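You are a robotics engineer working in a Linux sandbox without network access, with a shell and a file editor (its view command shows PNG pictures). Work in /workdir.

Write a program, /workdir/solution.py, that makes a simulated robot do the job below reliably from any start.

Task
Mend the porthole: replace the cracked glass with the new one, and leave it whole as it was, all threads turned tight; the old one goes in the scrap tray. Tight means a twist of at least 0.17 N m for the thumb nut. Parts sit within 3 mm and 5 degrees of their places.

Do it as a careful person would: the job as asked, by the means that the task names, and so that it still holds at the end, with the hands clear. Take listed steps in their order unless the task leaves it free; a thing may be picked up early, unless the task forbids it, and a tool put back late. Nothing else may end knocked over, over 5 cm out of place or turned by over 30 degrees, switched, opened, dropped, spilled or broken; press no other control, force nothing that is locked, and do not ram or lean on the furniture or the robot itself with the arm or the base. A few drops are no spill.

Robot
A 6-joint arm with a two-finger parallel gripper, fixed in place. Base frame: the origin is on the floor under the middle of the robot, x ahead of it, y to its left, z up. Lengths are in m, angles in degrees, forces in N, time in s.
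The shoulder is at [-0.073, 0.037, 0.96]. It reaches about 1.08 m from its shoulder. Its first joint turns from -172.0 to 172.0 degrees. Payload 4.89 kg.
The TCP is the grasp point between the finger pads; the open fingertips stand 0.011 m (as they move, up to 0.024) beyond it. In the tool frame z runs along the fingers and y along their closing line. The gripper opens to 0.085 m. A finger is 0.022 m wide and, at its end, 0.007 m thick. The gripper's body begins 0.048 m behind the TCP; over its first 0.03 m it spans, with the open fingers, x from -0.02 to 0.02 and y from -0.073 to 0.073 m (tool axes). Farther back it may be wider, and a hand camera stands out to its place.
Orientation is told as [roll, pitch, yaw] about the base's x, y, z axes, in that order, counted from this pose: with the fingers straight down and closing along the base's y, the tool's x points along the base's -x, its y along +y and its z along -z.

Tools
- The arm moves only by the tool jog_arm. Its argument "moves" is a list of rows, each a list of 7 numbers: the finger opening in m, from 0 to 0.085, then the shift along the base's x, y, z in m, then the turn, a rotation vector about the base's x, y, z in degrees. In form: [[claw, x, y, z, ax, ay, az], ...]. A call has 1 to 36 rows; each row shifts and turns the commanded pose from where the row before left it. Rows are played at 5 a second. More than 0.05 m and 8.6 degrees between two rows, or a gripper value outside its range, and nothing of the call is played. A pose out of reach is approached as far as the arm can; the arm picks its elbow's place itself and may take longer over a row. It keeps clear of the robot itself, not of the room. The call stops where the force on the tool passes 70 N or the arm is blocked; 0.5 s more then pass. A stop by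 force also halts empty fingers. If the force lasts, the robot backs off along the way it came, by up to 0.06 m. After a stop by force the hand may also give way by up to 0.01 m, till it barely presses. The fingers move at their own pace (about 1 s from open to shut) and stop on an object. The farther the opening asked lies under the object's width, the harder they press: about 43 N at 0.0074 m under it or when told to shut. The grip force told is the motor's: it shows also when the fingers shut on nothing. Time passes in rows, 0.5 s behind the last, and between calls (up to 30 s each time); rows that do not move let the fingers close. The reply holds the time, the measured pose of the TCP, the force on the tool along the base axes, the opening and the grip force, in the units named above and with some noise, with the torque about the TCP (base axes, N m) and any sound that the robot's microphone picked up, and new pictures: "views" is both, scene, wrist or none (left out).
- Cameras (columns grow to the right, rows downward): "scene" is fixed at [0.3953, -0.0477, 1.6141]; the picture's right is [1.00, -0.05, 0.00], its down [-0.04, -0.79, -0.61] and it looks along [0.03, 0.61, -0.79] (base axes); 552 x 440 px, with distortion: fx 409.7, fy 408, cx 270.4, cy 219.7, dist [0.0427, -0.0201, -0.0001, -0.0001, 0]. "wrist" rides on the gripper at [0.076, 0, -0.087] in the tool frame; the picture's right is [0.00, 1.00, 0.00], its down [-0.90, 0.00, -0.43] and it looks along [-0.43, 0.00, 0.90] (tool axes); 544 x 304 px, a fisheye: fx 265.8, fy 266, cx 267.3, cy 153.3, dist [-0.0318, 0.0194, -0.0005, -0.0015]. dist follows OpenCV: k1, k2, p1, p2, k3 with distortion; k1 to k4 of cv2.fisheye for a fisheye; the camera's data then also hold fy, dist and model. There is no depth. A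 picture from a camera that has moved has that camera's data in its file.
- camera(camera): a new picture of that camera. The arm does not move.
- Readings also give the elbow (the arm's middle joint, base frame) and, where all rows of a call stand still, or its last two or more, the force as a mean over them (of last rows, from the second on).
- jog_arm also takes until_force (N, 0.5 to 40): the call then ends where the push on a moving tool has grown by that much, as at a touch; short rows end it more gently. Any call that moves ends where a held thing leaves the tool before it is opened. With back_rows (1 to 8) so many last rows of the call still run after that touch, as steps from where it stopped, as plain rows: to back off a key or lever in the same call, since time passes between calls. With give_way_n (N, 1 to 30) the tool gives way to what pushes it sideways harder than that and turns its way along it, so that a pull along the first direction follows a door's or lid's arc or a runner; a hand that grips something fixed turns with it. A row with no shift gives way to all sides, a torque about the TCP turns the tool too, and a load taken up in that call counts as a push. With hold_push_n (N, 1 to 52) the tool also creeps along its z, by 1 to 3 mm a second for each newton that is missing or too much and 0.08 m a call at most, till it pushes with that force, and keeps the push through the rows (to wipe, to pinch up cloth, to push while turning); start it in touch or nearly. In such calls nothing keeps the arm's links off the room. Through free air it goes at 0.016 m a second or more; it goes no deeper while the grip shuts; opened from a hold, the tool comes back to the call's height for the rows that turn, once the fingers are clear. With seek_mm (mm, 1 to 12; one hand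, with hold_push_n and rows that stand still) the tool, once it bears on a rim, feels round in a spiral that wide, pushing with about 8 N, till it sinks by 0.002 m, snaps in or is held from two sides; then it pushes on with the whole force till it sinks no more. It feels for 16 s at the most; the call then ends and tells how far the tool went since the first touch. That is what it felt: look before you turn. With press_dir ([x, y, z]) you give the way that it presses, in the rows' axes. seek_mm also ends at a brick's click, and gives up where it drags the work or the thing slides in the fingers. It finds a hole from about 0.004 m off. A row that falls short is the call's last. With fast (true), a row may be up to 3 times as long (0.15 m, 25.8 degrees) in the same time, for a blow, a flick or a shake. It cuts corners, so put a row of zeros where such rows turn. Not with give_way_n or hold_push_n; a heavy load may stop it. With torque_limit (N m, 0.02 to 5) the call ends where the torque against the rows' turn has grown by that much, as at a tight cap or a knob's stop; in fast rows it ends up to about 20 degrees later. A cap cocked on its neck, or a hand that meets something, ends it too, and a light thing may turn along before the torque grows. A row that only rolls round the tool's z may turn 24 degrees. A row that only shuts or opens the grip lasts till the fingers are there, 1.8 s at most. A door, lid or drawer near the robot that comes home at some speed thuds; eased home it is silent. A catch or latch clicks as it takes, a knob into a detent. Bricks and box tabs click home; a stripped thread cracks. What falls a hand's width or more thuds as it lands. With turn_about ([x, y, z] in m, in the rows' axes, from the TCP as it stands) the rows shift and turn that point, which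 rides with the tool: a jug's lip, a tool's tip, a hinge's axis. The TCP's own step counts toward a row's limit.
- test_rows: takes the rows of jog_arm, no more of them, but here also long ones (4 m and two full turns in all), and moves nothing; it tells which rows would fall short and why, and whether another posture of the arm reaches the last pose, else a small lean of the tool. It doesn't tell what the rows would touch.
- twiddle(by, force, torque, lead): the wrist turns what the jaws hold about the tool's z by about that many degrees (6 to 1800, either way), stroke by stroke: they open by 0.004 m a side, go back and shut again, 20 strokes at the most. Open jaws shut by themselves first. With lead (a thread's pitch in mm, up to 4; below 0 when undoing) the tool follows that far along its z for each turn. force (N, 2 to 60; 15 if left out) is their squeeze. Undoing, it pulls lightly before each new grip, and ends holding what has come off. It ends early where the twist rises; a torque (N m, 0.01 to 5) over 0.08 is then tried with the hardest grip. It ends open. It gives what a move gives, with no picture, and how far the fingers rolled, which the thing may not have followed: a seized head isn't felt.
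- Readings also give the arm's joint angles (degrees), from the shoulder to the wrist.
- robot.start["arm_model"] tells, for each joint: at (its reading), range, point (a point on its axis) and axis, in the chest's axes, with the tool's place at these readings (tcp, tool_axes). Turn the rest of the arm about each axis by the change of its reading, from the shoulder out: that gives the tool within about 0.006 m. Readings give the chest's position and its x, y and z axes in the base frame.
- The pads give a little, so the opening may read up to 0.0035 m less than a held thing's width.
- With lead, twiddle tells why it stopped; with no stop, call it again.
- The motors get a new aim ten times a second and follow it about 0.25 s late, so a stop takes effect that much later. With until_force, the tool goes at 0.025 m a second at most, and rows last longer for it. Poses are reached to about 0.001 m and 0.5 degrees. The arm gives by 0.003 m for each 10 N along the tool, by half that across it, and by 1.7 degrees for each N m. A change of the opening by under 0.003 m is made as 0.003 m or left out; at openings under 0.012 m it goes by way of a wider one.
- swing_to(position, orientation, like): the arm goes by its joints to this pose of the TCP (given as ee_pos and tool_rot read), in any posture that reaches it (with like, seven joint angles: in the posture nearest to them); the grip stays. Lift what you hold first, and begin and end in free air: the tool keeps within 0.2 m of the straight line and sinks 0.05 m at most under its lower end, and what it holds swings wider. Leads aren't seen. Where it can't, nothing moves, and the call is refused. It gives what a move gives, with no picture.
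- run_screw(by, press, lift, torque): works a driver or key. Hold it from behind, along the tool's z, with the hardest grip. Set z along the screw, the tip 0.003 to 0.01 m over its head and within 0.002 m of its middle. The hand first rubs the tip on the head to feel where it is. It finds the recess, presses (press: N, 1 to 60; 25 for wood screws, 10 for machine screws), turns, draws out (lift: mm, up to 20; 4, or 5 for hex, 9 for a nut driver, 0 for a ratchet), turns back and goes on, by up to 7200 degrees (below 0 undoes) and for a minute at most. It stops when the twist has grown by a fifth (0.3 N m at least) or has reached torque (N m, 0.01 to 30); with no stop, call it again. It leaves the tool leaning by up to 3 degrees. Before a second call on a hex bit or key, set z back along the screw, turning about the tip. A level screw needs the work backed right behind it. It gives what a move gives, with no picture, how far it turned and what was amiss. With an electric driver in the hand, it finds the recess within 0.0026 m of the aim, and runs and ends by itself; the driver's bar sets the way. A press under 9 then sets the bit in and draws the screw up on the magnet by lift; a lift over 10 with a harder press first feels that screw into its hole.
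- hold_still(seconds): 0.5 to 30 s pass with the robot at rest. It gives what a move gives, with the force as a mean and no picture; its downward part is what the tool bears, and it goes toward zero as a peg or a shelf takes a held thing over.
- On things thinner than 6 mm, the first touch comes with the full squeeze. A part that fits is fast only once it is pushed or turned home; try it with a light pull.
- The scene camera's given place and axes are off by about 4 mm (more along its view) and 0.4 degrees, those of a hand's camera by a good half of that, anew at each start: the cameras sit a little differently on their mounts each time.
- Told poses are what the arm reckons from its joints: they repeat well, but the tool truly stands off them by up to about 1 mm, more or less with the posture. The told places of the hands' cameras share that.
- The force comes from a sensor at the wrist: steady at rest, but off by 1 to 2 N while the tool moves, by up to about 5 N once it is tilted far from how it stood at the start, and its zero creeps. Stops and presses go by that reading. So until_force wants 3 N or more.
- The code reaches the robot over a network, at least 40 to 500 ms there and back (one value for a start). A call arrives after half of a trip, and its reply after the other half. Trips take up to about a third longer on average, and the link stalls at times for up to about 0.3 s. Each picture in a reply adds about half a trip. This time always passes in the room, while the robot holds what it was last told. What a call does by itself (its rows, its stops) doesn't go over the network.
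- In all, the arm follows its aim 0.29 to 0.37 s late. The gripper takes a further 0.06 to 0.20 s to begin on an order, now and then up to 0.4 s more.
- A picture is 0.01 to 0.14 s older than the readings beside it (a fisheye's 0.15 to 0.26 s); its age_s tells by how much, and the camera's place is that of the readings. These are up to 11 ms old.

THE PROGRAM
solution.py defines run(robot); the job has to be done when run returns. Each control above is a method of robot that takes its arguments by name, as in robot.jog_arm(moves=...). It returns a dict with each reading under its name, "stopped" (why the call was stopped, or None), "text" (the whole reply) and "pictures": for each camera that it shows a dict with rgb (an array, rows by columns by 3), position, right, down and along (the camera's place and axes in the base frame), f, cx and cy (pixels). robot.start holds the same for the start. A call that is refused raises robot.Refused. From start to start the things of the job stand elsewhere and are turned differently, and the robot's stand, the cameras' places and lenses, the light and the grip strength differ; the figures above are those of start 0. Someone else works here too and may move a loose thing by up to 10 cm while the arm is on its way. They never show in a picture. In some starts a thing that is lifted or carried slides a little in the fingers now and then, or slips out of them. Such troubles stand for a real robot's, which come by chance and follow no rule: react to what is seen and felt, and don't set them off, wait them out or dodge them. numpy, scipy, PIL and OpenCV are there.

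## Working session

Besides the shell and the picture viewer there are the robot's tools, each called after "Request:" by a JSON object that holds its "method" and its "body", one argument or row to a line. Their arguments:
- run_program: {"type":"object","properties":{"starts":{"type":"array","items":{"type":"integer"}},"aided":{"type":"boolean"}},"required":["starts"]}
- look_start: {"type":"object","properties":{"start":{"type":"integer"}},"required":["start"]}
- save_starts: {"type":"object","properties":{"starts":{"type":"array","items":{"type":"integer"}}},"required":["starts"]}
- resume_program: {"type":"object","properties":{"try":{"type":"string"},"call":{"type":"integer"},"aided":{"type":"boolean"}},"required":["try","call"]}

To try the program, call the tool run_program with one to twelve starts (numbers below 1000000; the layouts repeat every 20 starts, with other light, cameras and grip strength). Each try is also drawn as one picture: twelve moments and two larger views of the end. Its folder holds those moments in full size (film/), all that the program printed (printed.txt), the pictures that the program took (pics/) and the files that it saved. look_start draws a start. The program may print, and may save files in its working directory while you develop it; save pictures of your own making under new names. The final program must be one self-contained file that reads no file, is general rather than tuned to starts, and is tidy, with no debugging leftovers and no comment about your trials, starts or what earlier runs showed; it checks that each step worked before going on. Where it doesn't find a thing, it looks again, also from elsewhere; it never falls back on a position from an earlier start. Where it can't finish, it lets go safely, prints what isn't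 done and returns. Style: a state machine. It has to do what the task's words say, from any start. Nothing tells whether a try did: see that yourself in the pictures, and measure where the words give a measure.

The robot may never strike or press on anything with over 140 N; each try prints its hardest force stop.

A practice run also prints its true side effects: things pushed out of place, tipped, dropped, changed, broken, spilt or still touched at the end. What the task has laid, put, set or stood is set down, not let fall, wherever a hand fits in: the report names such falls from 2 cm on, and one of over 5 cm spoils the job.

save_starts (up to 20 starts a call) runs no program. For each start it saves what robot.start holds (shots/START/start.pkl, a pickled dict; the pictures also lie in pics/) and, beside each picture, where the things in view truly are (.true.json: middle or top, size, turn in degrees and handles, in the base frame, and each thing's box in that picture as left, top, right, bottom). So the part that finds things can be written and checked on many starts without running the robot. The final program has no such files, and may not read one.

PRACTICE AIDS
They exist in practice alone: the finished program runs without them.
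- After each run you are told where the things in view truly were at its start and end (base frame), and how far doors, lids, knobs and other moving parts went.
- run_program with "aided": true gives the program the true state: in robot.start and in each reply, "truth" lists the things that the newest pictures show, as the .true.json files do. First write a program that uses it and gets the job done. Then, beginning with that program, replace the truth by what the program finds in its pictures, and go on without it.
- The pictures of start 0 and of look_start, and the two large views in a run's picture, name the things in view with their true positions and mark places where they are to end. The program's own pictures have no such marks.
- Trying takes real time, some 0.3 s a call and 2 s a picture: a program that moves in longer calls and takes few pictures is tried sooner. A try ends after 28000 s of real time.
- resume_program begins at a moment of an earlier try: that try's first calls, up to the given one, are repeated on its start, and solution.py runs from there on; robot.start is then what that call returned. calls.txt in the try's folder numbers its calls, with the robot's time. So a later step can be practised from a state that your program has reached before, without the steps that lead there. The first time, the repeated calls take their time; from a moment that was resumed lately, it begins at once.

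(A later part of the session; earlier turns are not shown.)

```bash
cd /workdir && ls && wc -l src/*.py && cat build.sh && cat src/f_job.py
```

```text
base.py
build.sh
cols.py
dev.py
dump.py
e1.py
e2.py
e3.py
e4.py
e5.py
e6.py
e7.py
e8.py
ed.py
ed1.py
ed2.py
hooks.py
inhand.py
nutset.py
pics
probe.py
prog.py
runs
seg.sh
sh.sh
shots
show.py
solution.py
src
src_v15
src_v16
start0
t1.py
t10.py
t2.py
t3.py
t4.py
t5.py
t6.py
t7.py
t8.py
t9.py
v
x_a.py
x_b.py
x_d1.py
x_drop.py
x_exp.py
x_exp10.py
x_exp2.py
x_exp3.py
x_exp4.py
x_exp5.py
x_exp6.py
x_exp7.py
x_exp8.py
x_exp9.py
x_find.py
x_lib.py
x_nutloop.py
x_run.py
x_t.py
  435 src/a_vision.py
  241 src/b_things.py
  164 src/c_arm.py
  374 src/d_find.py
  271 src/e_hand.py
  376 src/f_job.py
 1861 total
cd /workdir; cat src/*.py > prog.py; cat prog.py hooks.py $1 > solution.py; python3 -c "import ast;ast.parse(open('solution.py').read())"; python3 -m pyflakes prog.py 2>/dev/null; wc -l prog.py


# ---------------------------------------------------------------------------------------------
# Turning the nuts
# ---------------------------------------------------------------------------------------------
THREAD = 6.0        # turns that a nut makes from its seat to the end of the stud's thread
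PITCH = 0.001
SHORT = 0.36        # turns short of their seats from which the nuts are tightened by rounds
TIGHT = 0.17        # twist that the task asks for, in N m
FIRM = 0.30         # twist up to which the nuts are turned
HARD = 0.42         # twist up to which a nut is turned that is wedged short of tight
LOOSE_GRIP = 0.033  # opening at which the fingers swing round a nut without touching it


class Spanner:
    """Turns nuts on their studs in strokes of the wrist, and counts the turns."""

    def __init__(self, arm, bench):
        self.arm, self.bench = arm, bench
        self.turns_out = {nut: 0.0 for nut in bench.nuts}
        self.idle = 0.0     # what the wrist reads as twist while the fingers touch nothing

    def hand_at(self, nut):
        """The hand's pose for turning a nut, at the present yaw."""
        place = apply(self.bench.frame.where @ nut.seat, nut.grip) + self.turns_out[nut] * PITCH * UP
        return pose(place, yaw_of(self.arm.aim))

    def go_to(self, nut, wrist):
        """Brings the open fingers round a nut, with the wrist at that angle."""
        arm = self.arm
        arm.opening = LOOSE_GRIP
        arm.move(*self.bench.travel(raised(self.hand_at(nut), 0.024)))
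        arm.roll_wrist(wrist)
        if arm.feel(self.hand_at(nut), 6, 0.003):
            raise Mishap("the fingers met something on their way to the %s" % nut.name)
        self.idle += (arm.reading["wrist_torque"][2] - self.idle) / 2

    def swing_back(self, wrist):
        self.arm.opening = LOOSE_GRIP
        self.arm.play(self.arm.still() + self.arm.roll_rows(self.arm.wrist - wrist))

    def stroke(self, nut, angle, step=ROLL_STEP, **guards):
        """Grips a nut and turns it by an angle (below 0 tightens). Tells whether torque ended that."""
        arm, wrist = self.arm, self.arm.wrist
        rows = []
        if arm.opening != nut.squeeze:
            rows = arm.rows([self.hand_at(nut)], 0.004)
            arm.opening = nut.squeeze
            rows += arm.still()
        stopped = arm.play(rows + arm.roll_rows(angle, step, PITCH * angle / 360), **guards)
        if abs(arm.width - nut.width) > 0.003:
            nut.fitted = False
            raise Mishap("the %s is not on its stud" % nut.name)
        self.turns_out[nut] = float(np.clip(self.turns_out[nut] + (wrist - arm.wrist) / 360, 0, THREAD))
        return stopped

    def comes_off(self):
        """Tries the gripped nut with a light pull."""
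        return not self.arm.feel(raised(self.arm.aim, 0.004), 5)

    def let_go(self):
        self.arm.set_fingers(LOOSE_GRIP)
        self.arm.move(raised(self.arm.aim, 0.024))

    def undo(self, nut):
        """Turns a nut till it comes off; it is then in the fingers."""
        self.go_to(nut, WRIST_LIMIT)
        for _ in range(12):
            self.stroke(nut, self.arm.wrist + WRIST_LIMIT)
            if self.turns_out[nut] > THREAD - 0.8 and self.comes_off():
                self.turns_out[nut] = THREAD
                return
            self.swing_back(WRIST_LIMIT)
        raise Mishap("the %s does not come off" % nut.name)

    def catches(self, nut):
        """Gives a nut on the end of its stud the first strokes. Tells whether it then holds."""
        self.stroke(nut, self.arm.wrist - WRIST_LIMIT, torque_limit=0.2)
        return not self.comes_off()

    def run_down(self, nut):
        """Turns a nut down to a little short of its seat."""
        for _ in range(12):
            if self.is_down(nut):
                return
            self.swing_back(-WRIST_LIMIT)
            angle = min(2 * WRIST_LIMIT, 360 * (self.turns_out[nut] - SHORT))
            self.stroke(nut, -angle, torque_limit=0.3)
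        raise Mishap("the %s is stuck on its thread" % nut.name)

    def is_down(self, nut):
        return self.turns_out[nut] < SHORT + 0.03

    def strain(self, nut, angle, limit):
        """Turns a nut by an angle in small steps, or till it resists with the limit. Tells the
        greatest twist that was felt."""
        way, most = np.sign(angle), 0.0
        for _ in range(int(abs(angle) / 5)):
            self.stroke(nut, 5 * way)
            most = max(most, -way * (self.arm.reading["wrist_torque"][2] - self.idle))
            if most > limit:
                break
        return most

    def tighten(self, nut, angle, limit=FIRM):
        """Turns a nut on by up to that angle. Tells whether it is then firm."""
        self.go_to(nut, 0)
        twist = self.strain(nut, -angle, limit)
        self.let_go()
        return twist > FIRM - 0.04

    def tighten_by_rounds(self, nuts):
        """Goes round and round the nuts, so that the parts under them are not drawn askew."""
        for _ in range(15):
            nuts = [nut for nut in nuts if not self.tighten(nut, 35)]
            if not nuts:
                return

    def loosen(self, nut, angle):
        self.go_to(nut, 0)
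        self.strain(nut, angle, 2 * FIRM)
        self.let_go()

    def holds(self, nut):
        """Tries whether it takes the asked twist to start a nut back, and then makes it firm."""
        self.go_to(nut, 0)
        self.strain(nut, -40, FIRM)
        back = self.strain(nut, 30, TIGHT + 0.03)
        forth = self.strain(nut, -70, FIRM)
        self.let_go()
        return back > TIGHT + 0.03 and forth > FIRM - 0.04


# ---------------------------------------------------------------------------------------------
# The job, as a state machine. Each state looks, does one step, checks it and names the next
# state. After a mishap the hand is freed, and the same state starts again from what it then sees.
# ---------------------------------------------------------------------------------------------
TIME_LIMIT = 5000
STEP_LIMIT = 200
STEPS = ("find porthole", "find tray", "find new glass", "remove nuts", "remove guard",
         "remove bezel", "remove gasket", "scrap old glass", "fit new glass", "fit gasket",
         "fit bezel", "fit guard", "fit nuts", "tighten nuts", "retighten nuts", "test nuts")


def title(state):
    return state.__name__.replace("_", " ")


class Job:
    def __init__(self, robot):
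        self.arm = Arm(robot)
        self.bench = Bench(self.arm)
        self.handler = Handler(self.arm, self.bench)
        self.spanner = Spanner(self.arm, self.bench)
        self.mishaps = (Mishap, robot.Refused)
        self.to_remove, self.to_test = list(self.bench.nuts), list(self.bench.nuts)
        self.pending = None     # the last state that was entered, other than recover

    def run(self, state):
        for _ in range(STEP_LIMIT):
            if state != self.recover:
                self.pending = state
            if state is None or self.arm.reading["time"] > TIME_LIMIT:
                break
            try:
                state = state()
            except self.mishaps as mishap:
                print("%s: %s" % (title(state), mishap))
                if isinstance(mishap, Dropped):
                    self.handler.part_with()
                state = self.recover
        self.finish()

    def finish(self):
        if self.pending is None:
            print("Done: the porthole has its new glass and is tight; the old glass is in the tray.")
        else:
            print("Not done: " + ", ".join(STEPS[STEPS.index(title(self.pending)):]))
        try:
            self.free_hand()
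            clear = pose(pulled_in(self.arm.aim[:3, 3], 0.85), yaw_of(self.arm.aim))
            clear[2, 3] = TABLE + 0.22
            self.arm.move(*self.bench.travel(clear))
        except self.mishaps as mishap:
            print("The hand is not clear: %s" % mishap)

    def free_hand(self):
        """Ends with the fingers empty and drawn back; a part in them is set down first."""
        handler = self.handler
        if handler.held is not None:
            try:
                handler.lift()
                handler.park()
                return
            except Dropped:
                handler.part_with()
            except Mishap:
                if handler.held is not None:
                    self.arm.feel(raised(self.arm.aim, -0.1), 4)
        if handler.held is not None or self.arm.aim[2, 3] < TABLE + HOVER + 0.02:
            handler.release()

    def put_aside(self, part):
        """One step towards having a part lie flat beside the frame. Tells whether it does."""
        self.bench.look_at(part)
        if self.bench.lies_aside(part):
            return True
        if not part.fitted:
            self.bench.shun(part)
        if isinstance(part, Nut) and part.fitted:
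            self.spanner.undo(part)
            self.handler.held, self.handler.grip, part.fitted = part, pose(-np.array(part.grip)), False
            self.handler.lift()
        else:
            self.handler.take(part)
        self.handler.park()
        return False

    def fit(self, part, tolerance):
        """Takes a part that has just been looked at, and sets it on its seat."""
        self.handler.take(part)
        if self.handler.insert(part.seat, tolerance, yaw_of(self.bench.frame.where)) < -0.002:
            raise Mishap("the %s finds nothing to rest on" % part.name)
        self.handler.release()
        if not self.bench.sits_right(part):
            raise Mishap("the %s does not sit right" % part.name)

    # -- States ----------------------------------------------------------------------------------
    def recover(self):
        self.free_hand()
        if self.bench.surveys:
            self.bench.check(self.bench.frame)
        return self.pending

    def find_porthole(self):
        self.bench.discover()
        self.bench.calibrate()
        return self.find_tray

    def find_tray(self):
        self.bench.survey()
        if self.bench.tray.where is None:
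            raise Mishap("the scrap tray is not to be found")
        return self.find_new_glass

    def find_new_glass(self):
        self.bench.locate(self.bench.new_glass)
        return self.remove_nuts

    def remove_nuts(self):
        if self.put_aside(self.to_remove[0]):
            self.to_remove.pop(0)
        return self.remove_nuts if self.to_remove else self.remove_guard

    def remove_guard(self):
        if self.bench.guard.fitted:
            self.bench.survey()
        return self.remove_bezel if self.put_aside(self.bench.guard) else self.remove_guard

    def remove_bezel(self):
        if not self.put_aside(self.bench.bezel):
            return self.remove_bezel
        self.bench.gasket.fitted = False
        if not self.bench.gasket_clings():
            return self.remove_gasket
        self.bench.gasket.where = None
        return self.scrap_old_glass

    def remove_gasket(self):
        return self.scrap_old_glass if self.put_aside(self.bench.gasket) else self.remove_gasket

    def scrap_old_glass(self):
        bench, handler = self.bench, self.handler
        glass, tray = bench.old_glass, bench.tray
        bench.check(tray)
        bench.look_at(glass)
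        inside = np.linalg.inv(tray.where) @ glass.where
        if np.all(np.abs(inside[:3, 3]) < (0.04, 0.045, 0.012)):
            glass.holder, glass.seat, glass.fitted = tray, inside, True
            return self.fit_new_glass
        handler.take(glass)
        middle = tray.where[:3, 3] + tray.floor * UP
        options = [(50 * inward + abs(pitch) / 8,
                    handler.resting(middle - polar(inward, yaw), yaw, pitch))
                   for yaw in yaw_of(tray.where) + np.arange(0, 360, 90)
                   for inward in (0, 0.012, 0.022) for pitch in (0, -8, -15)]
        handler.set_down(handler.choose(options, glass))
        return self.scrap_old_glass

    def fit_new_glass(self):
        self.bench.look_at(self.bench.new_glass)
        self.fit(self.bench.new_glass, 0.0022)
        return self.fit_bezel if self.bench.gasket.where is None else self.fit_gasket

    def fit_gasket(self):
        bench, gasket = self.bench, self.bench.gasket
        bench.look_at(gasket)
        if apart(gasket.where, bench.frame.where @ gasket.seat) > 0.005 or not bench.sits_right(gasket):
            self.fit(gasket, 0.0037)
        return self.fit_bezel

    def fit_bezel(self):
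        bench = self.bench
        if not self.put_aside(bench.bezel):
            return self.fit_bezel
        if bench.gasket_clings():
            bench.gasket.where = raised(bench.bezel.where, -Bezel.belly)
        elif not bench.gasket.fitted:
            return self.fit_gasket
        bench.gasket.fitted = False
        self.fit(bench.bezel, 0.003)
        bench.gasket.fitted = True
        return self.fit_guard

    def fit_guard(self):
        self.bench.look_at(self.bench.guard)
        self.fit(self.bench.guard, 0.003)
        return self.fit_nuts

    def fit_nuts(self):
        arm, bench, handler, spanner = self.arm, self.bench, self.handler, self.spanner
        nut = next((nut for nut in bench.nuts if not (nut.fitted and spanner.is_down(nut))), None)
        if nut is None:
            return self.tighten_nuts
        bench.look_at(nut)
        if nut.fitted:
            spanner.go_to(nut, -WRIST_LIMIT)
        elif tilt_of(nut.where) > 1:
            handler.take(nut)
            handler.park()
            return self.fit_nuts
        else:
            handler.take(nut)
            start = raised(nut.seat, THREAD * PITCH)
            handler.insert(start, 0.0018, arm.heading(apply(bench.frame.where, start[:3, 3])) + 155)
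            spanner.turns_out[nut] = THREAD
        if spanner.turns_out[nut] > THREAD - 0.5 and not spanner.catches(nut):
            handler.held, handler.grip, nut.fitted = nut, pose(-np.array(nut.grip)), False
            raise Mishap("the thread of the %s did not catch" % nut.name)
        handler.held, nut.fitted = None, True
        spanner.run_down(nut)
        spanner.let_go()
        bench.check(bench.frame)
        return self.fit_nuts

    def tighten_nuts(self):
        self.spanner.tighten_by_rounds(self.bench.nuts)
        return self.test_nuts

    def test_nuts(self):
        """Ends the job when all the nuts hold, one after the other."""
        self.bench.check(self.bench.frame)
        for _ in range(len(self.to_test)):
            if not self.spanner.holds(self.to_test[0]):
                print("test nuts: the %s is not yet tight" % self.to_test[0].name)
                return self.retighten_nuts
            self.to_test[0].attempts = 0
            self.to_test.append(self.to_test.pop(0))
        return None

    def retighten_nuts(self):
        """A nut that is only wedged gets room when the others are eased, by more each time."""
        spanner, (weak, *others) = self.spanner, self.to_test
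        for nut in others:
            spanner.loosen(nut, min(35 + 20 * weak.attempts, 95))
        spanner.tighten(weak, 35, HARD)
        weak.attempts += 1
        for nut in others:
            spanner.tighten(nut, 20)
        spanner.tighten_by_rounds(self.to_test)
        return self.test_nuts


def run(robot):
    job = Job(robot)
    job.run(job.find_porthole)
```

```bash
cd /workdir && cat src/c_arm.py src/e_hand.py
```

```text
# ---------------------------------------------------------------------------------------------
# The arm
# ---------------------------------------------------------------------------------------------
WIDE = 0.085
WRIST_LIMIT = 166
ROLL_STEP = 23.8


class Mishap(Exception):
    """A step went wrong in a way that a new attempt may put right."""


class Dropped(Mishap):
    """The held part left the fingers."""


class Cramped(Mishap):
    """There is no room for the hand."""


class OutOfReach(Mishap):
    """The arm went only as far as it could."""


def raised(matrix, height):
    return pose((0, 0, height)) @ matrix


def bearing(place):
    return np.degrees(np.arctan2(place[1], place[0]))


def between(start, end, turn, count):
    """Poses that lead in equal steps from start to end while turning so far about the upright."""
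    leans = [Rotation.from_matrix((matrix @ pose(yaw=-yaw_of(matrix)))[:3, :3]).as_rotvec()
             for matrix in (start, end)]
    return [nudged(pose(start[:3, 3] + (end - start)[:3, 3] * part, yaw_of(start) + turn * part),
                   np.r_[0, 0, 0, leans[0] + (leans[1] - leans[0]) * part])
            for part in np.arange(1, count + 1) / count]


def hand_points(opening):
    """Points that fill the fingers, the gripper's body and its camera, in the hand's axes."""
    body = [box((-0.02, 0.02), (-0.073, 0.073), (0.048, 0.078)),
            box((-0.04, 0.04), (-0.06, 0.06), (0.078, 0.14)),
            box((-0.06, 0.06), (-0.06, 0.06), (0.14, 0.3)),
            box((-0.1, -0.04), (-0.03, 0.03), (0.075, 0.11))]
    points = []
    for block in finger_blocks(opening) + body:
        shares = box(*[np.linspace(0, 1, count) for count in (6, 6, 6)])
        weights = np.abs(1 - shares[:, None] - box((0, 1), (0, 1), (0, 1))).prod(-1)
        points.append(weights @ block)
    return np.vstack(points)


class Arm:
    """Moves the hand, and keeps track of its aim, the pose that was last commanded."""

    def __init__(self, robot):
        self.robot = robot
        self.reading = robot.start
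        self.opening = WIDE
        self.aim = self.hand
        self.mount = np.linalg.inv(self.hand) @ told_camera(self.reading["pictures"]["wrist"])

    @property
    def hand(self):
        return pose(self.reading["ee_pos"], *self.reading["tool_rot"][::-1])

    @property
    def wrist(self):
        return self.reading["joint angles"][6]

    @property
    def width(self):
        return self.reading["width"]

    def heading(self, place):
        """The yaw at which the wrist is in the middle of its range when the hand is at a place."""
        return self.reading["joint angles"][0] + wrap(bearing(place) - bearing(self.reading["ee_pos"]))

    def turn_to(self, goal):
        """The turn about the upright that reaches a pose within the wrist's range."""
        now = self.reading["joint angles"][0] - self.wrist
        now += wrap(yaw_of(self.aim) - now)
        middle = self.heading(goal[:3, 3])
        return middle + wrap(yaw_of(goal) - middle) - now

    def rows(self, goals, step, swing=8.3):
        start, turned, path = self.aim, 0.0, [self.aim]
        for goal in goals:
            turn = self.turn_to(goal) - turned
            lean = np.degrees(np.linalg.norm(goal[:3, 2] - start[:3, 2]))
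            count = max(np.linalg.norm((goal - start)[:3, 3]) / step, (abs(turn) + 1.2 * lean) / swing)
            path += between(start, goal, turn, max(1, int(np.ceil(count))))
            start, turned = goal, turned + turn
        path = np.array(path)
        shifts = np.diff(np.round(path[:, :3, 3], 4), axis=0)
        turns = Rotation.from_matrix(path[1:, :3, :3] @ path[:-1, :3, :3].transpose(0, 2, 1))
        return np.c_[np.full(len(shifts), self.opening), shifts, turns.as_rotvec(degrees=True)].tolist()

    def still(self, count=1):
        return [[self.opening, 0, 0, 0, 0, 0, 0]] * count

    def play(self, rows, views="none", **guards):
        """Plays rows, and tells whether a guard on force or torque ended them early."""
        for first in range(0, len(rows), 36):
            last = first + 36 >= len(rows)
            self.reading = self.robot.jog_arm(moves=rows[first:first + 36],
                                              views=views if last else "none", **guards)
            stopped = self.reading["stopped"]
            short = "out of reach" in self.reading["text"]
            for row in rows[first:first + 36]:
                self.aim = nudged(self.aim, np.r_[row[1:4], np.radians(row[4:])])
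            if stopped or short:
                self.aim = self.hand
            if stopped and "left the tool" in stopped:
                raise Dropped("the held part slipped out of the fingers")
            if short:
                raise OutOfReach("a move fell short: out of reach")
            if stopped and not guards:
                raise Mishap("a move fell short: " + stopped)
            if stopped:
                return True
        return False

    def trim_aim(self):
        """In free air, what lasts of the gap between aim and hand is an error of the aim."""
        turn = Rotation.from_matrix(self.hand[:3, :3] @ self.aim[:3, :3].T).as_rotvec()
        gap = np.r_[(self.hand - self.aim)[:3, 3], turn]
        self.aim = nudged(self.aim, gap * (1 if np.linalg.norm(gap[:3]) > 0.0015 else 0.3))

    def move(self, *goals, step=0.04):
        self.play(self.rows(goals, step))
        self.trim_aim()

    def feel(self, goal, force, step=0.002):
        """Moves slowly, and tells whether something resisted with that force on the way."""
        return self.play(self.rows([goal], step), until_force=force)

    def reaches(self, *goals):
        rows = self.rows(goals, 0.3, 30)
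        return "fall short" not in self.robot.test_rows(moves=rows)["text"]

    def set_fingers(self, opening):
        self.opening = opening
        self.play(self.still())

    def roll_rows(self, angle, step=ROLL_STEP, rise=0.0):
        count = max(1, int(np.ceil(abs(angle) / step)))
        rises = np.diff(np.round(np.linspace(0, rise, count + 1), 4))
        return [[self.opening, 0, 0, float(up), 0, 0, angle / count] for up in rises]

    def roll_wrist(self, angle):
        """Turns the upright hand on the spot till the wrist joint stands at that angle."""
        self.play(self.roll_rows(self.wrist - angle))

    def look(self, *goals):
        """The wrist camera's view after the hand has come to rest at the last of the goals."""
        self.play((self.rows(goals, 0.04) if goals else []) + self.still(2), views="wrist")
        self.trim_aim()
        return View(self.reading["pictures"]["wrist"], self.hand, self.mount, self.width)


# ---------------------------------------------------------------------------------------------
# Handling the parts
# ---------------------------------------------------------------------------------------------
GAP = 0.007             # how far a carried part keeps above what is under it
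BACK_OFF = 0.032        # from how far the fingers come straight at a part, and how far they draw back
DRAG = 0.025            # how far a part is drawn when the fingers have no room round it
NUT_LEAN = (-25, 65)    # how far the hand can be pitched near the table, for its camera and body


def lean_of(grip):
    """By how much a part is pitched in the hand."""
    return np.degrees(np.arctan2(grip[0, 2], grip[2, 2]))


def righting_pitch(grip):
    """The hand's pitch that stands the held part upright, or else on its rim, and the tilt left."""
    for rest in (0, 90, -90):
        wanted = wrap(rest - lean_of(grip))
        pitch = np.clip(wanted, *NUT_LEAN)
        if abs(wanted - pitch) <= 12:
            return pitch, abs(rest)
    return 0.0, 180


class Handler:
    """Takes, carries and sets down one part at a time."""

    def __init__(self, arm, bench):
        self.arm, self.bench = arm, bench
        self.held = None
        self.grip = None        # pose of the held part in the hand

    def surroundings(self, part):
        """The relief without the part, and without what may cling to it."""
        return self.bench.relief(part, self.bench.gasket if part is self.bench.bezel else None)

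    def choose(self, options, part, margin=0.004, openings=None):
        """Of (cost, hand pose) pairs, the pose that is cheapest, clear of things and in reach.
        Failed attempts at the part bring in an element of chance."""
        relief = self.surroundings(part)
        points = np.vstack([hand_points(gap) for gap in openings or (part.opening, part.width)])
        ranked = []
        for cost, hand in options:
            twist = abs(wrap(yaw_of(hand) - self.arm.heading(hand[:3, 3])))
            filled = apply(hand, points)
            clearance = min(relief.clearance(filled),
                            self.bench.headroom(filled[points[:, 2] > 0.045]).min())
            if twist < (WRIST_LIMIT if tilt_of(hand) < 25 else 125) and clearance > -0.001:
                cost += (twist / 150) ** 2 + 400 * max(0.0, margin - clearance)
                ranked.append((cost + part.attempts * RANDOM.random(), hand))
        for _, hand in sorted(ranked, key=lambda entry: entry[0])[:12]:
            if self.arm.reaches(hovering(hand @ pose(BACK_OFF * UP)), hand):
                return hand
        raise Cramped("the hand finds no room for the %s" % part.name)

    def grasps(self, part):
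        """The ways to take a loose part, with their costs. Of a leaning part, the level width is
        the easiest to get at."""
        if isinstance(part, Nut) and tilt_of(part.where) > 1:
            return self.tumbled_grasps(part)
        facing = yaw_of(part.where if part.folds else self.bench.frame.where)
        options = []
        for spin in range(0, 360, 120 if part.folds else 15):
            for flip in (0, 180):
                hand = part.where @ pose(yaw=spin) @ pose(part.grip, flip)
                cost = abs(wrap(yaw_of(hand) - facing)) / 200 + 8 * abs(hand[2, 1])
                options += [(cost, hand), (cost + 3, hand @ pose(0.003 * UP))]
        return options

    @staticmethod
    def tumbled_grasps(nut):
        """The ways to take a nut across its rim. Those are cheapest from which it can be set down
        nearest to upright; the others only serve to bring it into the open."""
        options = []
        for spin in range(0, 360, 15):
            closing = (nut.where @ pose(yaw=spin))[:3, 1]
            if abs(closing[2]) > 0.55:
                continue
            level = pose(apply(nut.where, nut.waist * UP), bearing(closing) - 90, 0,
                         np.degrees(np.arcsin(closing[2])))
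            for pitch in (-15, 0, 15, 30, 45, 60):
                for depth in (0.019, 0.0215, 0.024):
                    hand = level @ pose(pitch=pitch) @ pose(depth * UP)
                    grip = np.linalg.inv(hand) @ nut.where
                    back, rest = righting_pitch(grip)
                    left = abs(wrap(lean_of(grip) + back)) - rest
                    options.append((rest / 20 + (tilt_of(hand) + abs(back)) / 100
                                    + abs(left) / 20 + 60 * depth, hand))
        return options

    def take(self, part):
        """Closes the fingers on a part that has just been looked at, and lifts it."""
        arm = self.arm
        try:
            if part.attempts % 3 == 2 and not part.fitted:
                raise Cramped("the %s cannot be taken where it lies" % part.name)
            hand = part.where @ pose(part.grip) if part.fitted else self.choose(
                self.grasps(part), part, 0.002 if isinstance(part, Nut) else 0.004)
        except Cramped:
            self.drag(part)
            raise
        finally:
            part.attempts += 1
        arm.opening, part.fitted = part.opening, False
        arm.move(*self.bench.travel(hand @ pose(BACK_OFF * UP)))
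        if arm.feel(hand, 6, 0.003) and np.linalg.norm((hand - arm.hand)[:3, 3]) > 0.0037:
            raise Mishap("the fingers met something on their way to the %s" % part.name)
        grip = np.linalg.inv(arm.hand) @ part.where
        aside = apply(grip, part.waist * UP)[1]
        grip[1, 3] += np.sign(aside) * part.grip[1] - aside
        arm.set_fingers(part.squeeze)
        if not -0.0045 < arm.width - part.width < 0.002:
            raise Mishap("the fingers did not close on the %s" % part.name)
        self.held, self.grip = part, grip
        self.lift()

    def drag(self, part):
        """Draws a part towards the open, with the shut fingertips pressing lightly on its top."""
        arm, relief = self.arm, self.surroundings(part)
        corners = apply(part.where, part.corners)
        top = corners[corners[:, 2] > corners[:, 2].max() - 0.002].mean(0)

        def crowding(way):
            ahead = corners + np.linspace(0.2, 1, 5)[:, None, None] * polar(DRAG, way)
            heights = relief.height(ahead)
            return np.maximum(heights - ahead[..., 2], 0).mean() + 0.1 * heights.mean()

        way = min(RANDOM.uniform(0, 360, 12), key=crowding)
        options = [(100 * shift, pose(top + polar(shift, way, finger_reach(0)), yaw))
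                   for shift in (0, 0.004, 0.008) for yaw in range(0, 360, 20)]
        hand = self.choose(options, part, 0.002, (0.0,))
        arm.opening = 0.0
        arm.move(*self.bench.travel(raised(hand, 0.012)))
        if arm.feel(raised(hand, -0.006), 4, 0.001):
            arm.feel(pose(polar(DRAG, way)) @ arm.aim, 7, 0.003)
        arm.move(raised(arm.aim, 0.02))

    def clear_height(self, hand, relief):
        """The height of the hand, at that place and turn, at which it and its part are clear."""
        part, where = self.held, hand @ self.grip
        corners = apply(where, part.corners) - part.belly * UP
        points = apply(hand, hand_points(part.width + 0.01))
        ground = relief.highest(apply(where, part.waist * UP), part.radius + 0.008)
        rise = max(ground - corners[:, 2].min(), -relief.clearance(points),
                   -self.bench.headroom(np.vstack([corners, points])).min())
        return hand[2, 3] + rise + GAP

    def lift(self):
        """Raises the held part clear of what it rested on, or off the studs."""
        arm, part = self.arm, self.held
        rise = self.clear_height(arm.aim, self.surroundings(part)) - arm.aim[2, 3]
        if arm.feel(raised(arm.aim, max(rise, GAP)), 9, 0.003):
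            self.release()
            raise Mishap("the %s does not come free" % part.name)

    def carry(self, goal):
        """Carries the held part low over the things on the table, till it is just above the goal."""
        arm, relief = self.arm, self.surroundings(self.held)
        turn, lean = arm.turn_to(goal), abs(tilt_of(goal) - tilt_of(arm.aim))
        count = int(max(apart(arm.aim, goal) / 0.012, (abs(turn) + lean) / 7)) + 1
        path = [arm.aim, *between(arm.aim, goal, turn, count)]
        heights = np.pad([self.clear_height(hand, relief) for hand in path], 1, "edge")
        heights = np.max([heights[:-2], heights[1:-1], heights[2:]], axis=0)
        path = [raised(hand, height - hand[2, 3]) for hand, height in zip(path, heights)]
        if arm.play(arm.rows(path, 0.016), until_force=7 + lean / 20):
            raise Mishap("the %s met something on its way" % self.held.name)
        arm.trim_aim()
        self.check_held()

    def check_held(self):
        if self.arm.width < self.held.width - 0.0045:
            raise Dropped("the %s is no longer between the fingers" % self.held.name)

    def lower(self, goal, beyond):
        """Lowers the held part till it bears on something. Tells how far above the goal that is."""
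        self.arm.feel(raised(goal, -beyond), 4, 0.0015)
        self.check_held()
        return self.arm.hand[2, 3] - goal[2, 3]

    def part_with(self):
        """Notes that the held part is out of the hand, somewhere near where it was held."""
        if self.held is not None:
            self.held.where = self.arm.hand @ self.grip
        self.held = None

    def release(self):
        """Opens the fingers a little and draws them straight back, as far as the arm reaches."""
        arm = self.arm
        opening = min(WIDE, arm.width + 0.012) if self.held is None else self.held.opening
        self.part_with()
        arm.set_fingers(opening)
        with contextlib.suppress(OutOfReach):
            arm.move(arm.aim @ pose(BACK_OFF * UP), step=0.015)

    def resting(self, place, yaw, pitch):
        """The hand's pose at which the held part, or else a fingertip, rests on the level of a place."""
        part, hand = self.held, pose(yaw=yaw, pitch=pitch)
        where = hand @ self.grip
        fingers = apply(hand, np.vstack(finger_blocks(part.width)))
        hand[:2, 3] = place[:2] - apply(where, part.waist * UP)[:2]
        hand[2, 3] = place[2] - min(apply(where, part.corners)[:, 2].min(), fingers[:, 2].min())
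        return hand

    def set_down(self, goal):
        self.carry(goal)
        self.lower(goal, 0.006)
        self.held.attempts = 0
        self.release()

    def park(self):
        """Sets the held part down on the bare table, upright if one turn of the hand can do that."""
        arm, part = self.arm, self.held
        part.where = arm.hand @ self.grip
        pitch, rest = righting_pitch(self.grip)
        spots = self.bench.free_spots(part, max(part.radius + 0.018, 0.034))
        spots = spots[:120:8] if abs(pitch) < 30 else spots[::1 + len(spots) // 40]
        relief, points = self.surroundings(part), hand_points(part.opening)
        options = []
        for spot in spots:
            for turn in range(-180, 180, 20):
                yaw = yaw_of(arm.aim) + turn
                hand, opposite = (self.resting(spot, yaw + half, pitch) for half in (0, 180))
                twist = abs(wrap(yaw - arm.heading(spot)))
                if rest and (abs(twist - 90) > 25 or relief.clearance(apply(opposite, points)) < 0):
                    continue
                options.append((8 * apart(hand, arm.aim) + abs(turn) / 250, hand))
        self.set_down(self.choose(options, part, 0.001))

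    def sight_grip(self, view):
        """Measures how the part sits in the fingers, in which it may have slid."""
        part, own = self.held, [view.in_hand()]
        near = refine(part.marks, self.grip, own, GRIPPED / 4)
        freedom = GRIPPED * ((1, 1, 0.05, 1, 0.05, 1) if isinstance(part, Nut) else 1)
        far = search(part.marks, scattered(self.grip[None], 3000, 1.5 * freedom), own, freedom)[0]
        self.grip = (far if far[1] > near[1] + 0.18 else near)[0]

    def seat_hand(self, seat, yaw):
        """The hand's pose that brings the held part to a seat; at that yaw if the part is round."""
        if self.held.folds:
            return seat @ np.linalg.inv(self.grip)
        hand = pose(yaw=yaw, pitch=-lean_of(self.grip))
        hand[:3, 3] = seat[:3, 3] - (hand @ self.grip)[:3, 3]
        return hand

    def insert(self, seat, tolerance, yaw):
        """Brings the held part to a seat, given in the frame's axes, and lowers it home. Tells
        how far above the seat it came to rest."""
        arm, frame, part = self.arm, self.bench.frame, self.held
        goal = self.seat_hand(frame.where @ seat, yaw)
        for _ in range(3):
            self.carry(goal)
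            view, before = arm.look(), goal
            self.sight_grip(view)
            if not self.bench.follow(frame, [view], least=0.002):
                raise Mishap("the frame is not where it was")
            goal = self.seat_hand(frame.where @ seat, yaw)
            if np.abs(goal - before)[:3, 3].max() < 0.003:
                break
        above = arm.aim[2, 3] - goal[2, 3]
        for shift in [np.zeros(3)] + [polar(0.0013, angle) for angle in (0, 180, 60, 240, 120, 300)]:
            aim = pose(shift) @ goal
            arm.move(raised(aim, above), step=0.004)
            height = self.lower(aim, 0.005)
            if height < tolerance:
                part.attempts = 0
                return height
            above = height + 0.003
            arm.move(raised(arm.aim, 0.003), step=0.004)
        raise Mishap("the %s does not go home" % part.name)
```

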